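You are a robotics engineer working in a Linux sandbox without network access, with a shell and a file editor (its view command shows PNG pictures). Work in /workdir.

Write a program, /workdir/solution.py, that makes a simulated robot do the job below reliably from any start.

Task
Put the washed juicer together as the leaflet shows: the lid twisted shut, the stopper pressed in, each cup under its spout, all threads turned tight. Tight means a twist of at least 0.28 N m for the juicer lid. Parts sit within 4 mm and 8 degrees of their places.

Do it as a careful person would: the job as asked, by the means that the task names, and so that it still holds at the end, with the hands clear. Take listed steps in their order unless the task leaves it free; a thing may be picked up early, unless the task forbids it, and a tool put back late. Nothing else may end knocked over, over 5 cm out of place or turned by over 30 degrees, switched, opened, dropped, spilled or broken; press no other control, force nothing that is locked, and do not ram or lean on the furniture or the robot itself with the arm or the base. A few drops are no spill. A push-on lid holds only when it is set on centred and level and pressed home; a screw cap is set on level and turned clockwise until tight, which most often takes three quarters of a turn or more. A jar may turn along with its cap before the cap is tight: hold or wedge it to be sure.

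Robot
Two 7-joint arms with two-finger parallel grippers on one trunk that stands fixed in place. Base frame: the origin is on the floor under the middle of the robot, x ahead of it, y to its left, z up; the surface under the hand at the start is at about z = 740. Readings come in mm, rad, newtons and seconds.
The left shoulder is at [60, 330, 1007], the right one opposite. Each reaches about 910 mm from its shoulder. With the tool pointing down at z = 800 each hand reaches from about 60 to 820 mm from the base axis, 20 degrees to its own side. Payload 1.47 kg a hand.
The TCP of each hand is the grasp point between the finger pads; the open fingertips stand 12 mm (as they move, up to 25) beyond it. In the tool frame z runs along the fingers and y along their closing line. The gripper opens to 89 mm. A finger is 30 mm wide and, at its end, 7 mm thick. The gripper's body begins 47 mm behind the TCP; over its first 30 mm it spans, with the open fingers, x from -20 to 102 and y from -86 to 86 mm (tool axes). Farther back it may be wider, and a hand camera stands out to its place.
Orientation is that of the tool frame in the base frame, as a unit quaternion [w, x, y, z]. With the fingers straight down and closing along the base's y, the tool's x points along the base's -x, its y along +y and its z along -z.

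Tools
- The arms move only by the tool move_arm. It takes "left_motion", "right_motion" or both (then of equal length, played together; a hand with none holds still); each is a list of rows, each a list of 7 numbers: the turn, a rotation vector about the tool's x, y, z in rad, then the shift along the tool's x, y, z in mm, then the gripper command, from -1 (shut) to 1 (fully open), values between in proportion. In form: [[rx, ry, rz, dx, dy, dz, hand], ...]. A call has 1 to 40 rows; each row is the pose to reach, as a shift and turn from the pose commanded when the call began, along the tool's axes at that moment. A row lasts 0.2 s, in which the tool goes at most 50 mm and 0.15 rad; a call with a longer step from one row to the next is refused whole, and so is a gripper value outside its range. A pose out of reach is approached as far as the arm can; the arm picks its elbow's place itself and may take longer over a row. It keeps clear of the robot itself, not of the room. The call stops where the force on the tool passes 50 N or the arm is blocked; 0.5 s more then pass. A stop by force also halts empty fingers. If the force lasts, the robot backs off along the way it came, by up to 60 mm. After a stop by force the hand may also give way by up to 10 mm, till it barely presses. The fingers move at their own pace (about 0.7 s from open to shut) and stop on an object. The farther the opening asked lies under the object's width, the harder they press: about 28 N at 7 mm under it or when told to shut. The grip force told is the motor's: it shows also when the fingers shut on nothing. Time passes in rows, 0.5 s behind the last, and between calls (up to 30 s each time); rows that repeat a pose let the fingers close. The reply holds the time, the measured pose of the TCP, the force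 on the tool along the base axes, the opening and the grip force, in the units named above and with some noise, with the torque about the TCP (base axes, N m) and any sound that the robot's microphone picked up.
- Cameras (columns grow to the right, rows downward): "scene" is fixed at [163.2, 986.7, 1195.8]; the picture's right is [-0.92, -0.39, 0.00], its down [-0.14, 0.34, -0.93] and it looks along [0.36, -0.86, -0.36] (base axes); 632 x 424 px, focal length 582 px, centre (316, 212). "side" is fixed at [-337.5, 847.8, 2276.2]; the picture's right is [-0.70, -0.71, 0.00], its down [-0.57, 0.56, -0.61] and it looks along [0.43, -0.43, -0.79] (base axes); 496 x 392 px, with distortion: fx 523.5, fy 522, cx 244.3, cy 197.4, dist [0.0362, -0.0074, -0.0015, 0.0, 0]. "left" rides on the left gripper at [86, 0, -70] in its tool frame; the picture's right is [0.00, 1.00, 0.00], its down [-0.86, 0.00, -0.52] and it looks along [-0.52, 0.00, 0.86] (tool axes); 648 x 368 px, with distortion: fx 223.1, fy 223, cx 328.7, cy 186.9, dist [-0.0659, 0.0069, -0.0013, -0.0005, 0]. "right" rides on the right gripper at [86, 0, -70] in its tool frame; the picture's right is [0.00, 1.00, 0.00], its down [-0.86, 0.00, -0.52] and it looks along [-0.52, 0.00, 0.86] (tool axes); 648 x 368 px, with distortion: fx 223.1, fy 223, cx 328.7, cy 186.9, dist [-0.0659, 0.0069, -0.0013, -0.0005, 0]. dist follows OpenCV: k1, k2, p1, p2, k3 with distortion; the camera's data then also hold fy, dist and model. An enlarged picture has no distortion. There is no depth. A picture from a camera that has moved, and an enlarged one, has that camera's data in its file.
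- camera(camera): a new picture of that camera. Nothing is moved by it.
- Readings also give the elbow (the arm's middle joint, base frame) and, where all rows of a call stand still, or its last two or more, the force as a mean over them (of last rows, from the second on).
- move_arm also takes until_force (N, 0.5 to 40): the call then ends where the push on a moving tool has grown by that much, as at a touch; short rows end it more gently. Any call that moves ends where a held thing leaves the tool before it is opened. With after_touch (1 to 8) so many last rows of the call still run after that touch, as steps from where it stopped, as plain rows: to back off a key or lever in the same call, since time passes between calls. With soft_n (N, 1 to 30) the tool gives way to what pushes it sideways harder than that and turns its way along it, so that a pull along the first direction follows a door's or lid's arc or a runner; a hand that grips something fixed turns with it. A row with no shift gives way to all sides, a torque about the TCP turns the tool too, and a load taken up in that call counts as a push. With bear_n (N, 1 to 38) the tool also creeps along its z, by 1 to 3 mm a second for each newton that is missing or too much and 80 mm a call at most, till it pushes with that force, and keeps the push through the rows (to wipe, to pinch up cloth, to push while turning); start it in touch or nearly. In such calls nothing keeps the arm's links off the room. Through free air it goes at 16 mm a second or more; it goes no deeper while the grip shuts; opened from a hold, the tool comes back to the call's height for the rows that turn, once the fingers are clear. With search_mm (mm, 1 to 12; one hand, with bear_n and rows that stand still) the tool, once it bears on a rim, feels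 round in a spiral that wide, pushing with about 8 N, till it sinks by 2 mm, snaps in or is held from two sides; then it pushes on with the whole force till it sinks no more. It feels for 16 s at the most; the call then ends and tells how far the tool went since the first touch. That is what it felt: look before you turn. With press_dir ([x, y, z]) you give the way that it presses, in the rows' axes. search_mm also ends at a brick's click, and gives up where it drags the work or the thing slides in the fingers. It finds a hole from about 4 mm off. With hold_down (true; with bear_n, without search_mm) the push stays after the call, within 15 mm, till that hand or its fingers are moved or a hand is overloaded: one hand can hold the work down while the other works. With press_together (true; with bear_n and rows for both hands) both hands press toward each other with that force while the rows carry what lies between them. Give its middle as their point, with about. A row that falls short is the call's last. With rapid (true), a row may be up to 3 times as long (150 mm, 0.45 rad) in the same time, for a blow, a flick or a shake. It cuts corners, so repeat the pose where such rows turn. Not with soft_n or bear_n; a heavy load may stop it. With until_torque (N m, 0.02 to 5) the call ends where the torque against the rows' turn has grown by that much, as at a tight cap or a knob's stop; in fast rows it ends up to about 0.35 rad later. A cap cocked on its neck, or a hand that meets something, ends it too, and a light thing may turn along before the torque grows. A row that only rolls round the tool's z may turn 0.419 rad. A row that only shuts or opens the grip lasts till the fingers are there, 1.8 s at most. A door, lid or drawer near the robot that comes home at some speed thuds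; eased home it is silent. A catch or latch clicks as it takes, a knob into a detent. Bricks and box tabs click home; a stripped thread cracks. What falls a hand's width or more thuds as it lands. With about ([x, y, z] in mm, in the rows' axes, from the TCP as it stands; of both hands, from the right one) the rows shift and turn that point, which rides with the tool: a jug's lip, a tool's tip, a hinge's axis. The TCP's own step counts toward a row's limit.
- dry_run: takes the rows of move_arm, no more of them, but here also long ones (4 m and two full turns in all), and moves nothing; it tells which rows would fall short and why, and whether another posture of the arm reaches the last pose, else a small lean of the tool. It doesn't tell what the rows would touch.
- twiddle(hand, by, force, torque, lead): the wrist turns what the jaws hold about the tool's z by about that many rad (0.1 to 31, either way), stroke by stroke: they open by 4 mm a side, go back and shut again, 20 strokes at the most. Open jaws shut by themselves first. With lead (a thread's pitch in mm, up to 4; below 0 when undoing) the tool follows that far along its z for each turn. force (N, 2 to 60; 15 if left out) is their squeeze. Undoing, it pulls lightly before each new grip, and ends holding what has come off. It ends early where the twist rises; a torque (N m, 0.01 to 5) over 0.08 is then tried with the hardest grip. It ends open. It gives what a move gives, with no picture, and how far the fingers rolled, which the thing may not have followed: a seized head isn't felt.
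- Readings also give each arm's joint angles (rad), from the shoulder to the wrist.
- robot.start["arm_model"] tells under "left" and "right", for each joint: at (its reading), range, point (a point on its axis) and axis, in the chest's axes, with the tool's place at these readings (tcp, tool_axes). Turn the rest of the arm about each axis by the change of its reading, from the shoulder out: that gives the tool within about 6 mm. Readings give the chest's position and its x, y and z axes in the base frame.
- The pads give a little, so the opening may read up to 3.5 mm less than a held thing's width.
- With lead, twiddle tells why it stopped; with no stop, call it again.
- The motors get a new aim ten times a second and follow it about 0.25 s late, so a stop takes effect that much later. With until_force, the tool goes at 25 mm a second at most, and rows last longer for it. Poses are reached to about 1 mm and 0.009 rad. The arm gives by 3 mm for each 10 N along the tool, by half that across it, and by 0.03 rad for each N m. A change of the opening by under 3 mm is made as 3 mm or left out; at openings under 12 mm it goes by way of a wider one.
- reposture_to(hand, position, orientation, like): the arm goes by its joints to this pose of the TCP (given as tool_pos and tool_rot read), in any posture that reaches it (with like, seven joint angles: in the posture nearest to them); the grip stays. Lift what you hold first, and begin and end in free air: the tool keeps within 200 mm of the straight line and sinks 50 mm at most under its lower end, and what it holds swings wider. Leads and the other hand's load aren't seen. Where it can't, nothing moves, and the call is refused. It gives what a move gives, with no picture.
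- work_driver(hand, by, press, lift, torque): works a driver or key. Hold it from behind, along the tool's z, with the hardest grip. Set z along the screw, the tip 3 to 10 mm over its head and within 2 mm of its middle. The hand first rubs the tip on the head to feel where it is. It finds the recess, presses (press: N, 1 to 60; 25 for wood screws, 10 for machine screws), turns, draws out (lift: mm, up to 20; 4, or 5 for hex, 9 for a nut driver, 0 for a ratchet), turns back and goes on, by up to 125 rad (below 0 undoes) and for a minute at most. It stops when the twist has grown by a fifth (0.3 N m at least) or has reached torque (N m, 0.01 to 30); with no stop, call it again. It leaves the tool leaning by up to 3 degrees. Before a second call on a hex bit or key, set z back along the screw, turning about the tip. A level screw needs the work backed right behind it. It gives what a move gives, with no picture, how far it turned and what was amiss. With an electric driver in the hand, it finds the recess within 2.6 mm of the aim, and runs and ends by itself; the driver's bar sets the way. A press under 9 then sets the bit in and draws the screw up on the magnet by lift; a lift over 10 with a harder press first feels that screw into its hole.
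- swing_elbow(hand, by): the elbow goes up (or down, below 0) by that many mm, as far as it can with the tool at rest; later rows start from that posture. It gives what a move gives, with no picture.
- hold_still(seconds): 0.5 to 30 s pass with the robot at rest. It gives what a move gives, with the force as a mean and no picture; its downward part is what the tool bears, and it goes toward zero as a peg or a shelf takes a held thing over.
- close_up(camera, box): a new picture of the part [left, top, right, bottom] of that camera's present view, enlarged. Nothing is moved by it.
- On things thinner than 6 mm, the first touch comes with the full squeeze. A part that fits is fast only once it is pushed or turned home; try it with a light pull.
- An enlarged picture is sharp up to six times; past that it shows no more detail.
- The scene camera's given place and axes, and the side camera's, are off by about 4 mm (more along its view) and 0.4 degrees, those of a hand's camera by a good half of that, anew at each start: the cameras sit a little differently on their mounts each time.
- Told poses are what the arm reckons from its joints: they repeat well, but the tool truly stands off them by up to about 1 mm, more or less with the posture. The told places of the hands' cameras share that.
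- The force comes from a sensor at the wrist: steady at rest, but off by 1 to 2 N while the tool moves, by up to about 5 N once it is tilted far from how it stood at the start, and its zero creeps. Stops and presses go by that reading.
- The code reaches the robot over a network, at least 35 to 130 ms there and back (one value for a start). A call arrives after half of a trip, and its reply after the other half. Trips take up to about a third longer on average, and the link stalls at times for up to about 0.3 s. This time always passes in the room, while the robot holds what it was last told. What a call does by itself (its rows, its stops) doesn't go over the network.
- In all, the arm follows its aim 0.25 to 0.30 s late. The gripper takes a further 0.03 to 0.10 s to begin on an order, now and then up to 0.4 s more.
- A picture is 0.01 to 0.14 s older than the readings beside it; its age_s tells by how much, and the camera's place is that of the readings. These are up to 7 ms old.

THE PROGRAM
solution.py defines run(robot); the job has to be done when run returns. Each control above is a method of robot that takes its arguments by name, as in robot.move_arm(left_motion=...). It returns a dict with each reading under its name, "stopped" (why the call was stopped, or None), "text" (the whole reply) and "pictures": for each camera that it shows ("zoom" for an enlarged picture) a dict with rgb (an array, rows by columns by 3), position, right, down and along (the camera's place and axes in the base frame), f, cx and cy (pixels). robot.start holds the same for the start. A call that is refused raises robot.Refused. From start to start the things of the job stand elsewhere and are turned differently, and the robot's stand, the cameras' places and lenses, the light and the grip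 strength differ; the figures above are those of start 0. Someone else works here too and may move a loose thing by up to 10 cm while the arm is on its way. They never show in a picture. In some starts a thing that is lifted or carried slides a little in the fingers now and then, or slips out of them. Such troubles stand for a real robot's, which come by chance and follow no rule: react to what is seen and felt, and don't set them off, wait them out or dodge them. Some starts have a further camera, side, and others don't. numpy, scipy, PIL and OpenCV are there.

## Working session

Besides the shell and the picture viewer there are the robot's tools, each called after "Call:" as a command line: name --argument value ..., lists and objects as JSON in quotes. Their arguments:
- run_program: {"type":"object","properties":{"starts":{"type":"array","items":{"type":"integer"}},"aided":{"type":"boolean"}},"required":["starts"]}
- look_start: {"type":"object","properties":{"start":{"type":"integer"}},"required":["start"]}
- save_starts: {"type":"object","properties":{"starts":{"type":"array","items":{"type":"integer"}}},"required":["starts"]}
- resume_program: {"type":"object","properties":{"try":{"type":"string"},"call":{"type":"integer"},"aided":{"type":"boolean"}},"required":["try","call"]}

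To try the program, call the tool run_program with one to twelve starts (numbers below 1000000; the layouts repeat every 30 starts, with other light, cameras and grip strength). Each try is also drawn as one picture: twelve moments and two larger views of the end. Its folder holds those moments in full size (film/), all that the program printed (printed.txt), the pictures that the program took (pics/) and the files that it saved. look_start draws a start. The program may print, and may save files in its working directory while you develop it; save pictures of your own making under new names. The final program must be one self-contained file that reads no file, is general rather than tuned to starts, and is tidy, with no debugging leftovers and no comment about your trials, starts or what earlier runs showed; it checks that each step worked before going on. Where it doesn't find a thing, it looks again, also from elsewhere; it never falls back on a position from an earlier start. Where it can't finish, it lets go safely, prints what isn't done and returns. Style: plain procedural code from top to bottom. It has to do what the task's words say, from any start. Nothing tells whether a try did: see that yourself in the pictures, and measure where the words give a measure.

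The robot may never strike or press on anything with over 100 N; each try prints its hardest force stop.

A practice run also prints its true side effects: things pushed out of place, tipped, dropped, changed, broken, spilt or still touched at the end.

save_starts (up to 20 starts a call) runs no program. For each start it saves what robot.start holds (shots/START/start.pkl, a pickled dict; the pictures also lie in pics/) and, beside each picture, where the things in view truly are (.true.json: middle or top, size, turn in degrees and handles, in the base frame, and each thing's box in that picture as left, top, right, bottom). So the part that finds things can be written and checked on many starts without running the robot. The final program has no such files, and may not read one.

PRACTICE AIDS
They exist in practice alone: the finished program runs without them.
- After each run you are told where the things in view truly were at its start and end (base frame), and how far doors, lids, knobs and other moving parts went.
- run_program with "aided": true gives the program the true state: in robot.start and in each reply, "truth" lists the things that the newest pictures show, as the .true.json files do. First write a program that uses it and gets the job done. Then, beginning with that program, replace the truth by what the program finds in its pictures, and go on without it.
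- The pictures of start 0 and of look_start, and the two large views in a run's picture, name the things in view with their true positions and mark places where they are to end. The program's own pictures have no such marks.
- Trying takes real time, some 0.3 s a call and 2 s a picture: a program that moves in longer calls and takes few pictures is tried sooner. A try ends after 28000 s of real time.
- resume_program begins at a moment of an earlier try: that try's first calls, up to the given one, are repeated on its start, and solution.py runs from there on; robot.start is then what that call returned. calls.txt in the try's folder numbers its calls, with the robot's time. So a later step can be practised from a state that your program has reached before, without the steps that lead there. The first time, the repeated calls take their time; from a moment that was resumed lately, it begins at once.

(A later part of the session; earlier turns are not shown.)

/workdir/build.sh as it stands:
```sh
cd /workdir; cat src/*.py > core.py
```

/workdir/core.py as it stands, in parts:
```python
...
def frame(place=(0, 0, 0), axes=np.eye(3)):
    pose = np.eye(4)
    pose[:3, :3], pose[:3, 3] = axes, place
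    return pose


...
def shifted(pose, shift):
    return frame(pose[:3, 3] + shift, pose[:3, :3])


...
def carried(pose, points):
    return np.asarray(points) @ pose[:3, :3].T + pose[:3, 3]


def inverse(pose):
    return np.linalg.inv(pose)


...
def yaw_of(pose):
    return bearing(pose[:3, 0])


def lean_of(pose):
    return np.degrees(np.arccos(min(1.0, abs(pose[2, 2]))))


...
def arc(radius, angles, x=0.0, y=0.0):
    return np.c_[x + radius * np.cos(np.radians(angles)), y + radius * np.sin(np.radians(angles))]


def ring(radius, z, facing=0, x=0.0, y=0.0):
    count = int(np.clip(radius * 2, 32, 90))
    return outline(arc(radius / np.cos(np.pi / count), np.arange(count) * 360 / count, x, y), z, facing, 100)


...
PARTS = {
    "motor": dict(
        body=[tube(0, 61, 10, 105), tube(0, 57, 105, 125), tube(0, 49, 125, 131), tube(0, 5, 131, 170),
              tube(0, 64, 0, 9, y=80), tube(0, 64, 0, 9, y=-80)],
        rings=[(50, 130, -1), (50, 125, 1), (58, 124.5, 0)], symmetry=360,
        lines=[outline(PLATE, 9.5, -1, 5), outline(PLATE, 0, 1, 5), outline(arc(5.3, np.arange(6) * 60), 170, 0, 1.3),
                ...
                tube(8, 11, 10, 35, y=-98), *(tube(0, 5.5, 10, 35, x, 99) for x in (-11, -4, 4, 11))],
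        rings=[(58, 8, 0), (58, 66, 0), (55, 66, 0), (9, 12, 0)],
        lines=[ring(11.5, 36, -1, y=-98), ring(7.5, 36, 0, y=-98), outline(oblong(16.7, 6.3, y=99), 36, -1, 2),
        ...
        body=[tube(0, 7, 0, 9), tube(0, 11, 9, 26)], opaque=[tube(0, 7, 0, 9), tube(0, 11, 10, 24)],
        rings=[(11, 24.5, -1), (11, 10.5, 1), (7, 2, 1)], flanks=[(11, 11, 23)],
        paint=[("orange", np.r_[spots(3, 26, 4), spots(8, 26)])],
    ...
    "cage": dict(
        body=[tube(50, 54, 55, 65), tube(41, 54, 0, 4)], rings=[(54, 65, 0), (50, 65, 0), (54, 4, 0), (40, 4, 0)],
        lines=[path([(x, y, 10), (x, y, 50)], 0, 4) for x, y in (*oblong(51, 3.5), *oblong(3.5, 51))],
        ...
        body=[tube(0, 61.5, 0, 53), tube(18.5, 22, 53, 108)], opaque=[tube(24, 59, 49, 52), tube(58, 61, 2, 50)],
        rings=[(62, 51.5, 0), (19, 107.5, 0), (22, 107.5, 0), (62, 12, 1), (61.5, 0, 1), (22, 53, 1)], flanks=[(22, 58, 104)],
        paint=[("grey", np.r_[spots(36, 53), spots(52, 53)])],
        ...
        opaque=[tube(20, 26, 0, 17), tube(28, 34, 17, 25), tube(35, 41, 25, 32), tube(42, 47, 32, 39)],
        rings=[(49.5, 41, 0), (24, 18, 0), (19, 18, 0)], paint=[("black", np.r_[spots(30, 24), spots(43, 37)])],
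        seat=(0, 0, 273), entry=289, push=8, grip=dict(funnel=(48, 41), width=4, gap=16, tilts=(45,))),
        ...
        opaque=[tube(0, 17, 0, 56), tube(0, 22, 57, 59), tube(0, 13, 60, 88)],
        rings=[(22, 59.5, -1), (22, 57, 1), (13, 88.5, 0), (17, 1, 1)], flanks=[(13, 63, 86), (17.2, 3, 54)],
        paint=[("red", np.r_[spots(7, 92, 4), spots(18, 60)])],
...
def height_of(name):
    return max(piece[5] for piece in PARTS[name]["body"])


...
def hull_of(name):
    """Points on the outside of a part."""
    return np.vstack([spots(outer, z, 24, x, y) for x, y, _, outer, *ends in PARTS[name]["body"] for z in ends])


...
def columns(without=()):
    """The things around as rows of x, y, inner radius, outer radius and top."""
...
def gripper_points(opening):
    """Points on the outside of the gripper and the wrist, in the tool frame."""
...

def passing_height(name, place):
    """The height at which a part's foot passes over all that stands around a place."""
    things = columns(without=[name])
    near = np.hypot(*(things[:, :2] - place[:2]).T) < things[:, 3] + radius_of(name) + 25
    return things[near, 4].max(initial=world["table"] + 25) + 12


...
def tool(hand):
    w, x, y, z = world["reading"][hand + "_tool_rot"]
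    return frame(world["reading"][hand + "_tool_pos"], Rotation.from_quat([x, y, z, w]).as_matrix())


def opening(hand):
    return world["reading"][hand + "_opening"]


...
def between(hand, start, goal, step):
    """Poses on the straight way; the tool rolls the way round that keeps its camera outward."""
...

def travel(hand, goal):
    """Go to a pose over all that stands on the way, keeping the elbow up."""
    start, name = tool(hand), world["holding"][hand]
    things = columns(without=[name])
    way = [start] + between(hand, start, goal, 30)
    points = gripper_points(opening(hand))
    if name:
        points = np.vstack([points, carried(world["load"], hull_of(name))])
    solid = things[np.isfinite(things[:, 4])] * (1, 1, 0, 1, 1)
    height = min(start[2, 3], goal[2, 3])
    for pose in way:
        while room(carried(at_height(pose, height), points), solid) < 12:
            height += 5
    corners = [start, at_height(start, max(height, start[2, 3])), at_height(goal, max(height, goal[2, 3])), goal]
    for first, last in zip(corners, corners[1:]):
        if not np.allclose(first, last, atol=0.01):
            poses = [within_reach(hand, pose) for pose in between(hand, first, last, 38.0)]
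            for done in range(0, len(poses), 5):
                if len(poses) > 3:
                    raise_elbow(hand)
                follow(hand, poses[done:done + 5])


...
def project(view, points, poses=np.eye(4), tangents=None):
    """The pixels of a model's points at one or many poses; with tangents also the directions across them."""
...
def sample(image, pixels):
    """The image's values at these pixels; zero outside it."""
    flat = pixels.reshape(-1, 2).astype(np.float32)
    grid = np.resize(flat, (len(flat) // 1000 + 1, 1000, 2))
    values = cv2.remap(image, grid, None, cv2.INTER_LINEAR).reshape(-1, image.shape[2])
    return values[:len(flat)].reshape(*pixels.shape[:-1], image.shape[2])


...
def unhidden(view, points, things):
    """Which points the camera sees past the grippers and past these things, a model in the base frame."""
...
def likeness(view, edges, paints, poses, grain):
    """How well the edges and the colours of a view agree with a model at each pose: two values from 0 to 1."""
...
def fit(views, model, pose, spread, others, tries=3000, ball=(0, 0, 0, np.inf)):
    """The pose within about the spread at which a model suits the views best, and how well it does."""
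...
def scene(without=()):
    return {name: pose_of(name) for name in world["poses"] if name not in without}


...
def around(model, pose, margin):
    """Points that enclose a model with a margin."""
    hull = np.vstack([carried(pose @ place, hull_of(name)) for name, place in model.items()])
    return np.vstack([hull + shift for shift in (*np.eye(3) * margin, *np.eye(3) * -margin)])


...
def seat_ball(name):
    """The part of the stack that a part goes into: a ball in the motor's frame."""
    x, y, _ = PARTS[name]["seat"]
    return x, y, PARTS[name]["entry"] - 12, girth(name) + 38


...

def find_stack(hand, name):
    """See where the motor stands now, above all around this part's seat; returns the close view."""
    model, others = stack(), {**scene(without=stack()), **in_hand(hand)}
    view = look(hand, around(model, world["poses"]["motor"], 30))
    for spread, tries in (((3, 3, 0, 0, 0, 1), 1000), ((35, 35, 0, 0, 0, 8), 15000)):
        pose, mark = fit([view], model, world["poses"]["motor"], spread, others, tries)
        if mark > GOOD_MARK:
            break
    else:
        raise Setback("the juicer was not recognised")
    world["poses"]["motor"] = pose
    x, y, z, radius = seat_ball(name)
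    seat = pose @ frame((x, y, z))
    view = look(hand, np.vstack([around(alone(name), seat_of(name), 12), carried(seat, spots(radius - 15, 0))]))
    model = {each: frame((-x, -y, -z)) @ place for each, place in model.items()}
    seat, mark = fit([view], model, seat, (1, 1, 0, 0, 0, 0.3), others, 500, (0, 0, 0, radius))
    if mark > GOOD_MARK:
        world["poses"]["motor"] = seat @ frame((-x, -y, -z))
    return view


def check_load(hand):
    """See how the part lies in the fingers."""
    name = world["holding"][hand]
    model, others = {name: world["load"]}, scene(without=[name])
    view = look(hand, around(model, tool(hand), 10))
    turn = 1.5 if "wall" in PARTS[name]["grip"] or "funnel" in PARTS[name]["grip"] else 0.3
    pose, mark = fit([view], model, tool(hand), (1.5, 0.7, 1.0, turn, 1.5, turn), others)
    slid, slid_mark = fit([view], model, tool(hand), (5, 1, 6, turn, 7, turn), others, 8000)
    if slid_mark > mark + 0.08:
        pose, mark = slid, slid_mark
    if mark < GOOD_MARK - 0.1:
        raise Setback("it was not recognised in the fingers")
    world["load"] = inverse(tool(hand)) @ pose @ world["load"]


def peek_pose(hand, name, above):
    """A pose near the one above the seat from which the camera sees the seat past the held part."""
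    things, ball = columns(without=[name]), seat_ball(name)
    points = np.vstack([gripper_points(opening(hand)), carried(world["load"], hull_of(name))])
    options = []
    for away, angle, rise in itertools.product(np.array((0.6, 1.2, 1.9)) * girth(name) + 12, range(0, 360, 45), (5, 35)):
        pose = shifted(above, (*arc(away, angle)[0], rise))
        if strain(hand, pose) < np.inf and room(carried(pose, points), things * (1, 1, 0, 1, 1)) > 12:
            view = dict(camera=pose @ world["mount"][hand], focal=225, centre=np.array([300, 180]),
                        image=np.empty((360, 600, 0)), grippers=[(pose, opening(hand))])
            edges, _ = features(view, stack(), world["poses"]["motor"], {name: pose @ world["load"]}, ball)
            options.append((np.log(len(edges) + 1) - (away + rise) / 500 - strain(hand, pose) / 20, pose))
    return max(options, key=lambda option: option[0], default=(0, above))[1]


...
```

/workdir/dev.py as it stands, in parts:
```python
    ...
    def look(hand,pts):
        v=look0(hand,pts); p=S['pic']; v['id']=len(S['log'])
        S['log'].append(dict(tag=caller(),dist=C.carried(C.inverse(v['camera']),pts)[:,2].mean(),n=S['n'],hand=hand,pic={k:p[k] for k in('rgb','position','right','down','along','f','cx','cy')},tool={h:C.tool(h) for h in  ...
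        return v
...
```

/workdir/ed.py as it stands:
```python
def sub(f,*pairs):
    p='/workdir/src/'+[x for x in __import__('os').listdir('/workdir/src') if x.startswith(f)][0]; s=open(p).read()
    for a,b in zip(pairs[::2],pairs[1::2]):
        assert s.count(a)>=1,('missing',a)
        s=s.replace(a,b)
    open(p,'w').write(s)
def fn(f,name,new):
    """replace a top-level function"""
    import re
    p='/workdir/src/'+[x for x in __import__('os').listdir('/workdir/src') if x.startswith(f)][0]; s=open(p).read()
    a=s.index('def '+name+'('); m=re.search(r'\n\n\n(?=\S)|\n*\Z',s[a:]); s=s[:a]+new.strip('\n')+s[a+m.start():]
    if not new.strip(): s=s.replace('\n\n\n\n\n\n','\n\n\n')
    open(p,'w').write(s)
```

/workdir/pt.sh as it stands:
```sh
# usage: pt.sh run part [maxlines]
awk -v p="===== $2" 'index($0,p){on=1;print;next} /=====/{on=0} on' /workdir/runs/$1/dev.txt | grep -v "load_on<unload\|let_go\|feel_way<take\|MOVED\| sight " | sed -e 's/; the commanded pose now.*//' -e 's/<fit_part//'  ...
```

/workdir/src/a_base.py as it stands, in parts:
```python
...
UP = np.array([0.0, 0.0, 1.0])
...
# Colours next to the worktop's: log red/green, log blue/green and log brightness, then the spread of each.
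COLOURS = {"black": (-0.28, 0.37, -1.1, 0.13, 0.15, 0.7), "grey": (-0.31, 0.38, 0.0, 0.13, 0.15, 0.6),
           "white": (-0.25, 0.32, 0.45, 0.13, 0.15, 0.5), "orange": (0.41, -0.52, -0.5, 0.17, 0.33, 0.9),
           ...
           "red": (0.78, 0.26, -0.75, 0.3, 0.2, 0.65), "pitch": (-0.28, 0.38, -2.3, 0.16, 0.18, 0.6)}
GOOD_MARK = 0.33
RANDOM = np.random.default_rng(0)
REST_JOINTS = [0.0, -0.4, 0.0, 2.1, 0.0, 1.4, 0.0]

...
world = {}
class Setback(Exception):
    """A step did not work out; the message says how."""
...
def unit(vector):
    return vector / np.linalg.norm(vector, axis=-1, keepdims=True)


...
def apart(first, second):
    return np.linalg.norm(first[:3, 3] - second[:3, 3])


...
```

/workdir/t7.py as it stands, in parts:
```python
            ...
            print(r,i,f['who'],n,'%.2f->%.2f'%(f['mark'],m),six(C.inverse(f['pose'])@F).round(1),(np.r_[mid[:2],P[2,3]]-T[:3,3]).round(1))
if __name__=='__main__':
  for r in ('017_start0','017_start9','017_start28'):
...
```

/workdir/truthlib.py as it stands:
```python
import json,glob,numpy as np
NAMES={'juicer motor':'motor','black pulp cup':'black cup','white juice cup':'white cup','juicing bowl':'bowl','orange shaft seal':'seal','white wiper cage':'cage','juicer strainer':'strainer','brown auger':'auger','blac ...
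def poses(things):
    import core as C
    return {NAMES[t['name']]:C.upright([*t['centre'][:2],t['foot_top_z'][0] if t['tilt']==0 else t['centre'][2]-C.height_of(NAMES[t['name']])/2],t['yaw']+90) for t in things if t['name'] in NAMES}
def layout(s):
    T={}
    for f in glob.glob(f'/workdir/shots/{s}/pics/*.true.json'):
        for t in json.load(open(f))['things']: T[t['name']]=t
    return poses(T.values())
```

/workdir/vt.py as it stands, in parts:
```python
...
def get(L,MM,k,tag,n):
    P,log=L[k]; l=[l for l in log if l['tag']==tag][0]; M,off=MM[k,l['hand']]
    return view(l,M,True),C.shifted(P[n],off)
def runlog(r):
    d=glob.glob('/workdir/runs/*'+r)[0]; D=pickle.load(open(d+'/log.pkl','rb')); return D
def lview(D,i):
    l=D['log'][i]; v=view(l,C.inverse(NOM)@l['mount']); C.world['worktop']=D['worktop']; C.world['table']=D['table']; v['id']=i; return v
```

View /workdir/m.png

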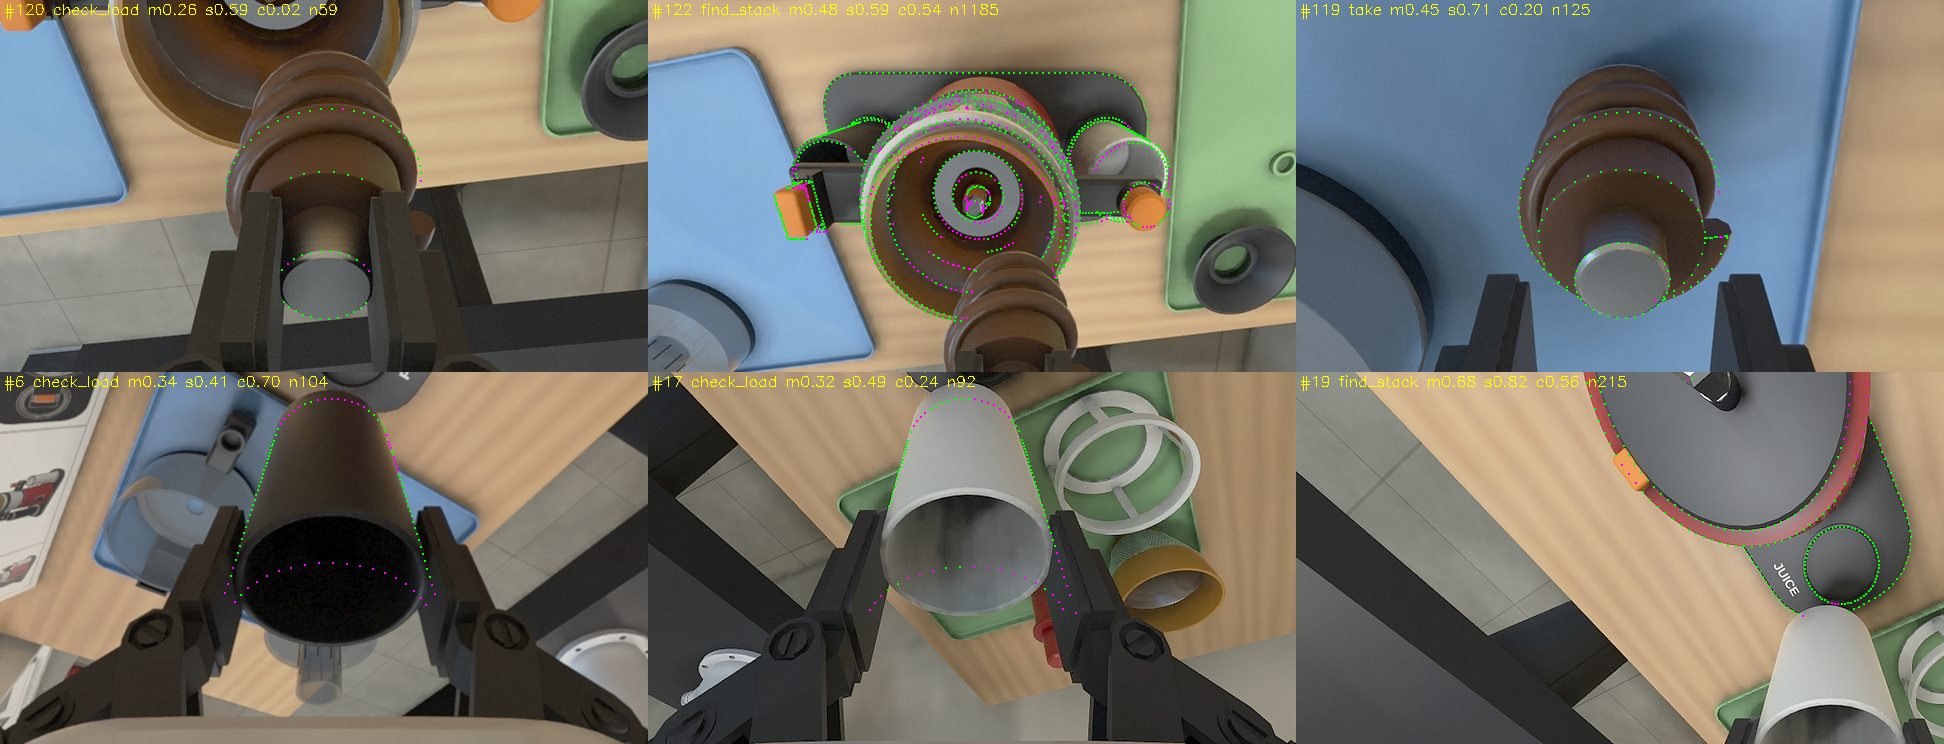

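```bash
cd /workdir; cat > stat.py <<'E'
from vt import *
import truthlib,sys,collections
def truth_of(D,f,n):
    l=D['log'][f['ids'][-1]]
    t=[t for t in l['raw'] or [] if truthlib.NAMES.get(t['name'])==n]
    return t[0] if t else None
def err(D,f,F=None):
    n=list(f['model'])[0]; t=truth_of(D,f,n)
    if t is None: return None
    P=(f['F'] if F is None else F)@f['model'][n]; l=D['log'][f['ids'][-1]]
    d=C.carried(P,C.UP*C.height_of(n)/2)-t['centre']; d[2]-=D['table']-740
    if n=='motor': d[2]=0
    h=np.radians(C.yaw_of(l['tool'][l['hand']])); return np.r_[d[0]*np.cos(h)+d[1]*np.sin(h),-d[0]*np.sin(h)+d[1]*np.cos(h),d[2],C.lean_of(P)]
if __name__=='__main__':
    S=collections.defaultdict(list)
    for r in sum((sorted(glob.glob(f'runs/{a}_start*')) for a in sys.argv[1:]),[]):
        D=runlog(r[5:]); last=None
        for i,f in enumerate(D['fits']):
            n=list(f['model'])[0]; who=f['who']
            if who=='check_load' and f['spread'][0]>3: continue
            if who=='find_stack': n=list(f['model'])[-1]; who+='L' if len(f['a'])>1 else ''
            e=err(D,f)
            if e is not None and np.abs(e[:3]).max()<6: S[who,n].append(np.r_[e,f['mark']])
    for k in sorted(S,key=lambda k:(k[0],list(C.PARTS).index(k[1]))):
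        a=np.array(S[k]); print('%-12s%-10s n%3d'%(*k,len(a)),'mean',a[:,:4].mean(0).round(1),'sd',a[:,:3].std(0).round(1),'mark min %.2f med %.2f'%(a[:,4].min(),np.median(a[:,4])))
E
mv stat.py fstat.py; python fstat.py 019 | grep -v "^sight\|calib"
```

```text
check_load  black cup  n 21 mean [ 0.4 -0.   0.5  0.4] sd [0.8 0.7 0.8] mark min 0.53 med 0.63
check_load  white cup  n 18 mean [ 0.4 -0.3  0.9  0.4] sd [0.7 0.9 0.6] mark min 0.60 med 0.69
check_load  bowl       n 20 mean [0.7 0.1 0.7 0.4] sd [0.5 0.7 0.8] mark min 0.43 med 0.51
check_load  seal       n 20 mean [-0.1 -0.4 -0.2  0.2] sd [0.5 1.2 0.6] mark min 0.34 med 0.40
check_load  stopper    n 20 mean [ 0.2 -0.4  0.1  0.3] sd [0.8 0.9 0.5] mark min 0.49 med 0.60
check_load  gate       n 20 mean [0.6 0.1 0.9 0.4] sd [0.6 0.5 0.7] mark min 0.36 med 0.50
check_load  cage       n 20 mean [ 0.1 -0.5  0.7  0.4] sd [0.9 0.7 0.7] mark min 0.53 med 0.61
check_load  strainer   n 30 mean [-0.7 -0.   0.3  0.8] sd [0.9 1.  1. ] mark min 0.46 med 0.62
check_load  auger      n 30 mean [0.6 0.1 0.2 0.4] sd [0.6 0.5 0.6] mark min 0.22 med 0.25
check_load  lid        n 22 mean [0.9 0.  1.6 1. ] sd [0.7 0.8 1. ] mark min 0.37 med 0.49
check_load  hopper     n 22 mean [-0.1 -0.5  0.9  0.8] sd [0.7 1.4 0.9] mark min 0.61 med 0.72
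check_load  pusher     n 18 mean [ 0.1 -0.4  0.8  0.6] sd [0.6 0.7 0.6] mark min 0.33 med 0.46
check_seat  black cup  n 10 mean [ 0.5 -0.1  0.2  0.3] sd [0.7 0.8 0.8] mark min 0.69 med 0.72
check_seat  white cup  n 10 mean [ 0.1 -0.4  0.4  0.4] sd [0.7 0.7 0.6] mark min 0.61 med 0.68
check_seat  bowl       n 10 mean [ 0.  -0.1  0.4  0.5] sd [0.6 0.5 0.7] mark min 0.58 med 0.63
check_seat  seal       n 10 mean [ 0.  -0.3  0.4  0.2] sd [0.4 0.8 0.3] mark min 0.64 med 0.68
check_seat  stopper    n 10 mean [ 0.4 -0.4  0.2  0.3] sd [0.7 0.7 0.8] mark min 0.72 med 0.76
check_seat  gate       n 10 mean [ 0.7 -0.4  0.8  0.8] sd [0.9 0.7 0.5] mark min 0.44 med 0.53
check_seat  cage       n 10 mean [0.4 0.1 1.2 0.1] sd [0.6 1.1 0.7] mark min 0.65 med 0.68
check_seat  strainer   n  9 mean [-0.2 -0.4 -1.   0.6] sd [0.5 1.  0.9] mark min 0.63 med 0.65
check_seat  auger      n  9 mean [-0.1 -0.1  0.2  0.6] sd [0.6 0.5 0.6] mark min 0.43 med 0.49
check_seat  lid        n 10 mean [0.7 0.  1.4 0.8] sd [0.3 0.7 1.1] mark min 0.48 med 0.55
check_seat  hopper     n  9 mean [-0.1 -0.3  0.7  0.9] sd [0.3 0.8 0.3] mark min 0.65 med 0.70
check_seat  pusher     n  8 mean [ 0.  -0.3  1.6  0.4] sd [0.6 0.7 0.8] mark min 0.55 med 0.61
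find_stack  motor      n 21 mean [ 0.6 -0.6  0.   0. ] sd [0.6 0.8 0. ] mark min 0.63 med 0.74
find_stack  black cup  n 20 mean [0.3 0.1 0.  0. ] sd [0.7 0.9 0. ] mark min 0.68 med 0.70
find_stack  white cup  n 20 mean [-0.5 -0.2  0.   0. ] sd [0.7 0.7 0. ] mark min 0.48 med 0.56
find_stack  bowl       n 20 mean [-0.2 -0.2  0.   0. ] sd [0.5 1.4 0. ] mark min 0.43 med 0.48
find_stack  seal       n 20 mean [ 0.3 -0.   0.   0. ] sd [1.1 1.1 0. ] mark min 0.47 med 0.51
find_stack  stopper    n 20 mean [0.5 0.1 0.  0. ] sd [0.7 1.1 0. ] mark min 0.43 med 0.48
find_stack  gate       n 20 mean [0.2 0.1 0.  0. ] sd [1.2 0.8 0. ] mark min 0.38 med 0.50
find_stack  cage       n 24 mean [0.1 0.2 0.  0. ] sd [1.2 1.5 0. ] mark min 0.42 med 0.48
find_stack  strainer   n 23 mean [-0.3  0.1  0.   0. ] sd [1.  0.7 0. ] mark min 0.44 med 0.48
find_stack  auger      n 21 mean [0.2 0.6 0.  0. ] sd [0.8 0.9 0. ] mark min 0.36 med 0.45
find_stack  lid        n 20 mean [ 0.3 -0.5  0.   0. ] sd [0.6 1.1 0. ] mark min 0.34 med 0.43
find_stack  hopper     n 19 mean [ 1.2 -0.2  0.   0. ] sd [1.1 1.1 0. ] mark min 0.33 med 0.42
find_stackL motor      n 21 mean [ 0.1 -0.7  0.   0. ] sd [0.8 0.8 0. ] mark min 0.60 med 0.79
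find_stackL black cup  n 20 mean [0.1 0.2 0.  0. ] sd [0.9 0.9 0. ] mark min 0.46 med 0.67
find_stackL white cup  n 20 mean [-0.1 -0.2  0.   0. ] sd [0.8 0.7 0. ] mark min 0.39 med 0.54
find_stackL bowl       n 20 mean [-0.3 -0.2  0.   0. ] sd [0.5 1.3 0. ] mark min 0.35 med 0.47
find_stackL seal       n 20 mean [-0.3  0.2  0.   0. ] sd [1.2 1.3 0. ] mark min 0.42 med 0.56
find_stackL stopper    n 20 mean [0.1 0.2 0.  0. ] sd [0.9 1.3 0. ] mark min 0.37 med 0.47
find_stackL gate       n 20 mean [ 0.4 -0.   0.   0. ] sd [1.3 1.  0. ] mark min 0.44 med 0.55
find_stackL cage       n 24 mean [0.2 0.1 0.  0. ] sd [1.3 1.5 0. ] mark min 0.38 med 0.48
find_stackL strainer   n 23 mean [-0.   0.2  0.   0. ] sd [1.  0.8 0. ] mark min 0.21 med 0.30
find_stackL auger      n 21 mean [-0.   0.5  0.   0. ] sd [0.9 1.  0. ] mark min 0.24 med 0.44
find_stackL lid        n 20 mean [0.5 0.  0.  0. ] sd [0.7 1.2 0. ] mark min 0.29 med 0.50
find_stackL hopper     n 17 mean [ 0.8 -0.1  0.   0. ] sd [1.1 1.2 0. ] mark min 0.30 med 0.61
take        black cup  n 11 mean [-0. -0. -0.  0.] sd [0.5 0.3 0.6] mark min 0.58 med 0.65
take        white cup  n 10 mean [ 0.4 -0.   0.6  0. ] sd [0.6 0.6 0.5] mark min 0.58 med 0.64
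take        bowl       n 10 mean [ 0.3 -0.   0.4  0. ] sd [0.6 0.5 0.8] mark min 0.48 med 0.54
take        seal       n 10 mean [ 0.2 -0.1  0.3  0. ] sd [0.4 0.7 0.4] mark min 0.59 med 0.66
take        stopper    n 10 mean [ 0.4 -0.2  0.1  0. ] sd [0.6 0.7 0.4] mark min 0.68 med 0.74
take        gate       n 10 mean [0.4 0.1 0.6 0. ] sd [0.8 0.5 0.3] mark min 0.54 med 0.57
take        cage       n 10 mean [0.2 0.  1.3 0. ] sd [0.8 0.7 0.6] mark min 0.54 med 0.61
take        strainer   n 12 mean [-0.2 -0.4 -0.3  0.1] sd [0.4 0.7 0.5] mark min 0.55 med 0.65
take        auger      n 16 mean [ 0.  -0.2  0.2  0.1] sd [0.4 0.5 0.3] mark min 0.45 med 0.50
take        lid        n  9 mean [ 0.2 -0.1  1.2  0. ] sd [0.5 0.3 0.5] mark min 0.43 med 0.52
take        hopper     n  9 mean [-0.1 -0.2  0.9  0. ] sd [0.6 0.5 0.4] mark min 0.62 med 0.64
take        pusher     n  9 mean [ 0.  -0.2  0.4  0. ] sd [0.6 0.5 0.3] mark min 0.51 med 0.55
```

```bash
cd /workdir; nproc; free -g | head -2; cat > tune.py <<'E'
from fstat import *
from multiprocessing import Pool
DR=np.arange(-2,2.01,.5); DZ=np.arange(-3,3.01,.5)
def work(r):
    D=runlog(r[5:]); R=collections.defaultdict(list); K=collections.defaultdict(list)
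    for f in D['fits']:
        n=list(f['model'])[0]; who=f['who']
        if who not in('sight','take','check_seat','check_load') or f['spread'][0]>3 and who=='check_load': continue
        e=err(D,f)
        if e is None or np.abs(e[:3]).max()>3: continue
        v=lview(D,f['ids'][-1]); t=truth_of(D,f,n); P=f['F']@f['model'][n]
        # move the fitted pose along the line of sight until its height is the true one
        ray=P[:3,3]+C.UP*C.height_of(n)*.8-v['camera'][:3,3]; P=C.shifted(P,-ray*e[2]/ray[2])
        things={**f['others'],n:P}; eye=C.carried(C.inverse(P),v['camera'][:3,3])
        for k,(rad,z,fa) in enumerate(C.PARTS[n].get('rings',[])):
            own=C.ring(rad,z,fa); ok=(np.sum(own[:,6:]*(eye-own[:,:3]),1)>=0)&C.unhidden(v,C.carried(P,own[:,:3]),things)
            if ok.sum()<5: continue
            own=own[ok]; g=np.zeros((len(DR),len(DZ)))
            for i,d in enumerate(DR):
                o=own.copy(); o[:,:2]*=(rad+d)/rad
                g[i]=C.likeness(v,o,[],np.array([P@C.frame((0,0,dz)) for dz in DZ]),0.5)[0]
            R[n,k].append((who,ok.sum(),g))
        for k,(col,pts) in enumerate(C.PARTS[n]['paint']):
            q=C.carried(P,np.array(pts,float)); q=q[C.unhidden(v,q,things)]
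            if len(q)>2: K[n,col,who].append(np.median(C.sample(v['colours'],C.project(v,q))-D['worktop'][v['hand']],0))
    return dict(R),dict(K)
if __name__=='__main__':
    res=Pool(4).map(work,sum((sorted(glob.glob(f'runs/{a}_start*')) for a in sys.argv[1:]),[]))
    R=collections.defaultdict(list); K=collections.defaultdict(list)
    for a,b in res:
        for k in a: R[k]+=a[k]
        for k in b: K[k]+=b[k]
    pickle.dump((dict(R),dict(K)),open('tune.pkl','wb'))
    for (n,k),L in sorted(R.items(),key=lambda x:(list(C.PARTS).index(x[0][0]),x[0][1])):
        g=sum(w*g for _,w,g in L)/sum(w for _,w,_ in L); i,j=np.unravel_index(g.argmax(),g.shape)
        by=' '.join('%s %.2f'%(w[-4:],np.mean([g_[4,6] for ww,_,g_ in L if ww==w] or [np.nan])) for w in('sight','take','check_load','check_seat'))
        print(n,C.PARTS[n]['rings'][k],'now %.2f best %.2f dr %.1f dz %.1f'%(g[4,6],g.max(),DR[i],DZ[j]),by)
    for n in C.PARTS:
        for col,_ in C.PARTS[n]['paint']:
            a=np.array(sum((K.get((n,col,w),[]) for w in('sight','take','check_load','check_seat')),[]))
            if len(a): print(n,col,C.COLOURS[col][:3],'med',np.median(a,0),'p5',np.percentile(a,5,0),'p95',np.percentile(a,95,0))
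E
time python tune.py 019 2>&1 | grep -v Warn
```

```text
2
               total        used        free      shared  buff/cache   available
Mem:               3           0           2           0           1           3
black cup (26.5, 100, 0) now 0.87 best 0.87 dr 0.0 dz 0.0 ight 0.85 take 0.87 load 0.83 seat 0.90
black cup (29, 99.5, -1) now 0.92 best 0.92 dr 0.0 dz 0.0 ight 0.92 take 0.95 load 0.25 seat 0.90
black cup (29, 0.5, 1) now 0.64 best 0.64 dr 0.0 dz 0.0 ight 0.67 take 0.72 load 0.57 seat 0.53
white cup (26.5, 100, 0) now 0.86 best 0.86 dr 0.0 dz 0.0 ight 0.88 take 0.84 load 0.85 seat 0.87
white cup (29, 99.5, -1) now 0.85 best 0.85 dr 0.0 dz 0.0 ight 0.83 take 0.87 load nan seat 0.85
white cup (29, 0.5, 1) now 0.68 best 0.69 dr 0.0 dz -1.0 ight 0.61 take 0.60 load 0.74 seat 0.74
bowl (58, 8, 0) now 0.59 best 0.64 dr 0.5 dz 0.0 ight 0.62 take 0.63 load 0.52 seat 0.62
bowl (58, 66, 0) now 0.57 best 0.57 dr 0.5 dz 0.0 ight 0.62 take 0.52 load 0.40 seat 0.74
bowl (55, 66, 0) now 0.51 best 0.51 dr 0.0 dz 0.5 ight 0.59 take 0.43 load 0.39 seat 0.54
bowl (9, 12, 0) now 0.60 best 0.61 dr 0.0 dz -0.5 ight 0.59 take 0.58 load 0.57 seat 0.73
seal (7.5, 9, 0) now 0.62 best 0.64 dr 0.0 dz -0.5 ight 0.93 take 0.80 load 0.40 seat 0.53
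seal (16, 9, 0) now 0.78 best 0.78 dr 0.0 dz 0.5 ight 0.95 take 0.81 load 0.51 seat 0.90
stopper (11, 24.5, -1) now 0.90 best 0.90 dr 0.0 dz 0.0 ight 0.96 take 0.96 load 0.79 seat 0.93
stopper (11, 10.5, 1) now 0.80 best 0.80 dr -0.5 dz -1.5 ight 0.90 take 0.86 load 0.59 seat 0.96
stopper (7, 2, 1) now 0.82 best 0.85 dr -0.5 dz -1.0 ight nan take 0.76 load 0.85 seat nan
cage (54, 65, 0) now 0.82 best 0.86 dr 0.5 dz -0.5 ight 0.95 take 0.65 load 0.68 seat 0.88
cage (50, 65, 0) now 0.59 best 0.75 dr 0.0 dz -2.0 ight 0.70 take 0.45 load 0.51 seat 0.59
cage (54, 4, 0) now 0.74 best 0.79 dr 0.5 dz -0.5 ight 0.79 take 0.75 load 0.71 seat 0.72
cage (40, 4, 0) now 0.86 best 0.87 dr 0.5 dz -0.5 ight 0.96 take 0.86 load 0.71 seat 0.91
strainer (46, 76, 0) now 0.83 best 0.83 dr 0.0 dz -0.5 ight 0.86 take 0.84 load 0.82 seat 0.78
strainer (48.5, 76, -1) now 0.83 best 0.83 dr 0.0 dz 0.0 ight 0.89 take 0.83 load 0.75 seat 0.84
strainer (46, 47, -1) now 0.81 best 0.83 dr -0.5 dz 1.5 ight 0.84 take 0.77 load 0.81 seat 0.77
strainer (48.5, 46, 1) now 0.74 best 0.74 dr 0.0 dz 0.5 ight nan take 0.84 load 0.68 seat 0.77
strainer (28.5, 5, 0) now 0.51 best 0.75 dr 1.0 dz 2.5 ight 0.64 take 0.35 load 0.37 seat 0.68
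auger (10, 80.3, 0) now 0.77 best 0.77 dr 0.0 dz 0.0 ight 0.94 take 0.86 load 0.53 seat 0.89
auger (19, 66, 0) now 0.66 best 0.67 dr 0.0 dz 0.5 ight 0.78 take 0.64 load 0.50 seat 0.57
lid (62, 51.5, 0) now 0.59 best 0.64 dr 0.5 dz 0.0 ight 0.76 take 0.63 load 0.36 seat 0.73
lid (19, 107.5, 0) now 0.60 best 0.60 dr 0.0 dz 0.0 ight 0.66 take 0.59 load 0.48 seat 0.56
lid (22, 107.5, 0) now 0.28 best 0.39 dr 0.5 dz 0.0 ight 0.20 take 0.34 load 0.62 seat 0.24
lid (62, 12, 1) now 0.64 best 0.71 dr 1.0 dz -3.0 ight nan take 0.75 load 0.55 seat 0.80
lid (61.5, 0, 1) now 0.70 best 0.71 dr 1.0 dz 3.0 ight nan take 0.78 load 0.62 seat 0.84
lid (22, 53, 1) now 0.36 best 0.52 dr 0.5 dz -2.0 ight 0.36 take 0.34 load 0.33 seat 0.48
hopper (49.5, 41, 0) now 0.82 best 0.82 dr 0.5 dz 0.0 ight 0.86 take 0.80 load 0.79 seat 0.85
hopper (24, 18, 0) now 0.57 best 0.70 dr 0.0 dz 1.5 ight 0.76 take 0.30 load 0.37 seat 0.71
hopper (19, 18, 0) now 0.75 best 0.77 dr 0.5 dz 0.0 ight 0.64 take 0.73 load 0.79 seat 0.84
pusher (22, 59.5, -1) now 0.87 best 0.87 dr 0.0 dz 0.0 ight 0.90 take 0.87 load nan seat 0.80
pusher (22, 57, 1) now 0.87 best 0.87 dr 0.0 dz 0.5 ight 0.86 take 0.89 load 0.84 seat 0.89
pusher (13, 88.5, 0) now 0.66 best 0.71 dr 0.5 dz 0.5 ight 0.71 take 0.67 load 0.55 seat 0.74
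pusher (17, 1, 1) now 0.67 best 0.70 dr 0.0 dz -2.0 ight 0.67 take 0.63 load 0.72 seat nan
black cup pitch (-0.28, 0.38, -2.3) med [-0.28  0.35 -2.7 ] p5 [-0.3   0.29 -2.98] p95 [-0.21  0.41 -2.55]
white cup grey (-0.31, 0.38, 0.0) med [-0.25  0.31 -0.21] p5 [-0.28  0.28 -0.67] p95 [-0.23  0.35 -0.  ]
bowl black (-0.28, 0.37, -1.1) med [-0.26  0.34 -0.9 ] p5 [-0.3   0.29 -1.39] p95 [-0.24  0.38 -0.66]
seal orange (0.41, -0.52, -0.5) med [ 0.44 -0.7  -1.03] p5 [ 0.42 -0.83 -1.3 ] p95 [ 0.49 -0.53 -0.58]
stopper orange (0.41, -0.52, -0.5) med [ 0.44 -0.67 -1.17] p5 [ 0.41 -0.88 -1.58] p95 [ 0.49 -0.38 -0.56]
gate orange (0.41, -0.52, -0.5) med [ 0.45 -0.68 -0.94] p5 [ 0.36 -0.92 -1.94] p95 [ 0.5  -0.25 -0.41]
cage white (-0.25, 0.32, 0.45) med [-0.26  0.33  0.43] p5 [-0.27  0.29  0.08] p95 [-0.23  0.35  0.65]
cage orange (0.41, -0.52, -0.5) med [ 0.03  0.03 -0.35] p5 [-0.33 -0.46 -0.86] p95 [0.36 0.24 0.08]
strainer amber (0.13, -0.46, -0.6) med [ 0.11 -0.28 -0.52] p5 [ 0.04 -0.55 -0.81] p95 [ 0.14 -0.14 -0.25]
auger brown (0.0, 0.19, -0.7) med [ 0.13  0.05 -1.42] p5 [ 0.04 -0.07 -2.06] p95 [ 0.22  0.14 -0.99]
lid grey (-0.31, 0.38, 0.0) med [-0.27  0.34 -0.35] p5 [-0.34  0.27 -0.47] p95 [-0.2   0.44 -0.24]
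hopper black (-0.28, 0.37, -1.1) med [-0.27  0.38 -1.41] p5 [-0.29  0.34 -1.76] p95 [-0.24  0.4  -0.76]
pusher red (0.78, 0.26, -0.75) med [ 0.81  0.31 -1.15] p5 [ 0.55  0.22 -1.5 ] p95 [ 1.12  0.36 -0.82]
real	0m21.759s
user	0m39.255s
sys	0m1.695s
```

```bash
cd /workdir; cat > e1.py <<'E'
from ed import *
import re
s=open('src/a_base.py').read()
a=s.index('COLOURS = '); b=s.index('GOOD_MARK')
s=s[:a]+'''COLOURS = {"black": (-0.27, 0.36, -1.15, 0.12, 0.14, 0.65), "grey": (-0.26, 0.33, -0.28, 0.12, 0.14, 0.5),
           "white": (-0.26, 0.33, 0.4, 0.12, 0.14, 0.5), "orange": (0.44, -0.65, -0.95, 0.16, 0.33, 0.8),
           "amber": (0.11, -0.35, -0.55, 0.13, 0.3, 0.55), "brown": (0.12, 0.06, -1.35, 0.14, 0.16, 0.7),
           "red": (0.8, 0.29, -1.0, 0.3, 0.17, 0.65), "pitch": (-0.27, 0.35, -2.6, 0.14, 0.16, 0.6)}
'''+s[b:]
open('src/a_base.py','w').write(s)
sub('b','rings=[(58, 8, 0), (58, 66, 0), (55, 66, 0), (9, 12, 0)]','rings=[(58.4, 8, 0), (58.3, 66, 0), (55, 66.3, 0), (9, 12, 0)]',
 'rings=[(54, 65, 0), (50, 65, 0), (54, 4, 0), (40, 4, 0)]','\n        rings=[(54.4, 64.7, 0), (50, 63.7, 0), (54.4, 3.8, 0), (40.4, 3.8, 0)]',
 '4)], \n','4)],\n','(28.5, 5, 0)','(29.5, 7.5, 0)',
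 'rings=[(62, 51.5, 0), (19, 107.5, 0), (22, 107.5, 0), (62, 12, 1), (61.5, 0, 1), (22, 53, 1)], flanks=[(22, 58, 104)],',
 'rings=[(62.5, 51.7, 0), (19, 108, 0), (22.5, 108, 0), (62.6, 10.5, 1), (62, 1.5, 1), (22.5, 52, 1)],\n        flanks=[(22.3, 58, 104)],',
 'rings=[(49.5, 41, 0), (24, 18, 0), (19, 18, 0)]','rings=[(49.8, 41.3, 0), (24, 19.5, 0), (19.3, 18, 0)]',
 '(13, 88.5, 0), (17, 1, 1)]','(13.4, 89, 0), (17, 0.3, 1)]','(11, 10.5, 1), (7, 2, 1)]','(10.8, 10, 1), (6.8, 1.5, 1)]')
sub('c','''def passing_height(''','''def grip_depth(name):
    """How far a part can slide before it leaves the fingers."""
    return height_of(name) - PARTS[name]["grip"].get("low", height_of(name) - 20)


def passing_height(''')
sub('d','''def travel(hand, goal):''','''def slide_way(hand):
    """The direction in the tool frame in which a held part would slide: down along the pads and out of them."""
    return unit(unit(tool(hand)[2, :3] * (-1, 0, -1)) + UP)


def hand_points(hand):
    """Points on the gripper and on what it holds, with room for that to slide, in the tool frame."""
    name, points = world["holding"][hand], gripper_points(opening(hand))
    if not name:
        return points
    hull = carried(world["load"], hull_of(name))
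    return np.vstack([points, hull, hull + slide_way(hand) * min(grip_depth(name) - 6, 25)])


def travel(hand, goal):''','''    start, name = tool(hand), world["holding"][hand]
    things = columns(without=[name])
    way = [start] + between(hand, start, goal, 30)
    points = gripper_points(opening(hand))
    if name:
        points = np.vstack([points, carried(world["load"], hull_of(name))])
''','''    start, points, things = tool(hand), hand_points(hand), columns(without=[world["holding"][hand]])
    way = [start] + between(hand, start, goal, 30)
''')
fn('f','check_load','''
def check_load(hand):
    """See how the part lies in the fingers, along which it may have slid."""
    name = world["holding"][hand]
    model, others = {name: world["load"]}, scene(without=[name])
    slides = np.arange(0, min(grip_depth(name), 35), 4.0)
    starts = [tool(hand) @ frame(slide_way(hand) * slide) for slide in slides]
    view = look(hand, np.vstack([around(model, starts[0], 10), around(model, starts[-1], 5)]))
    turn = 0.3 if "width" in PARTS[name]["grip"] and PARTS[name]["grip"]["width"] > 6 else 1.5
    found = []
    for slide, start in zip(slides, starts):
        spread = (1.5 + slide * lean_of(start) / 120, 0.7, 1.7 if slide else 0.7, turn, 1.5, turn)
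        pose, mark = fit([view], model, start, spread, others, 1500)
        found.append((mark - 0.05 * (slide > 0), pose))
    mark, pose = max(found, key=lambda each: each[0])
    if mark < FAIR_MARK:
        raise Setback("it was not recognised in the fingers")
    world["load"] = inverse(tool(hand)) @ pose @ world["load"]
''')
sub('f','0.3 if "width" in PARTS[name]["grip"] and PARTS[name]["grip"]["width"] > 6 else 1.5','0.3 if PARTS[name]["grip"]["width"] > 6 else 1.5',
'''    things, ball = columns(without=[name]), seat_ball(name)
    points = np.vstack([gripper_points(opening(hand)), carried(world["load"], hull_of(name))])
''','''    things, ball, points = columns(without=[name]), seat_ball(name), hand_points(hand)
''','range(0, 360, 45), (5, 35))','range(0, 360, 45), (10, 40))',
'''    view = look(hand, around(model, world["poses"]["motor"], 30))
    for spread, tries in (((3, 3, 0, 0, 0, 1), 1000), ((35, 35, 0, 0, 0, 8), 15000)):
        pose, mark = fit([view], model, world["poses"]["motor"], spread, others, tries)
        if mark > GOOD_MARK:
            break
''','''    for reach, tries, wanted in ((3, 1000, FAIR_MARK + 0.04), (45, 30000, GOOD_MARK)):
        view = look(hand, around(model, world["poses"]["motor"], 20 + 2 * reach))
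        pose, mark = fit([view], model, world["poses"]["motor"], (reach, reach, 0, 0, 0, 0.5 + reach / 6), others, tries)
        if mark > wanted:
            break
''')
sub('a','GOOD_MARK = 0.33\n','GOOD_MARK = 0.33\nFAIR_MARK = 0.23\n')
E
python e1.py; sh build.sh; cat > t9.py <<'E'
# false marks of the stack and of standing parts
from fstat import *
from multiprocessing import Pool
def work(r):
    D=runlog(r[5:]); o=[]; rng=np.random.default_rng(1)
    for i,f in enumerate(D['fits']):
        if f['who']=='find_stack' and len(f['a'])==1 and f['spread'][0]<5 and i%2:
            v=lview(D,f['ids'][-1]); m=f['model']; n=list(m)[-1]
            if 'lid' in m: m={k:p for k,p in m.items() if k not in C.UNDER_LID}
            g=C.fit([v],m,f['pose'],f['spread'],f['others'],1000)[1]
            P=C.shifted(f['F'],(*C.arc(rng.uniform(15,50),rng.uniform(0,360))[0],0))
            F,b=C.fit([v],m,P,f['spread'],f['others'],1000)
            o.append((n,g,b if C.apart(F,f['F'])>4 else 0))
    return o
if __name__=='__main__':
    o=sum(Pool(2).map(work,sorted(glob.glob('runs/019_start*'))),[])
    for n in C.PARTS:
        a=np.array([x[1:] for x in o if x[0]==n])
        if len(a): print(n,len(a),'good min %.2f med %.2f  false max %.2f med %.2f'%(a[:,0].min(),np.median(a[:,0]),a[:,1].max(),np.median(a[:,1])))
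E
time python t9.py
```

```text
black cup 20 good min 0.57 med 0.64  false max 0.29 med 0.09
white cup 20 good min 0.49 med 0.57  false max 0.05 med 0.01
seal 20 good min 0.45 med 0.49  false max 0.07 med 0.03
gate 4 good min 0.42 med 0.46  false max 0.08 med 0.08
cage 17 good min 0.42 med 0.48  false max 0.14 med 0.10
strainer 4 good min 0.44 med 0.49  false max 0.19 med 0.14
auger 16 good min 0.34 med 0.43  false max 0.17 med 0.08
lid 6 good min 0.32 med 0.44  false max 0.12 med 0.04
hopper 12 good min 0.32 med 0.40  false max 0.10 med 0.03
real	0m39.726s
user	1m10.027s
sys	0m2.395s
```

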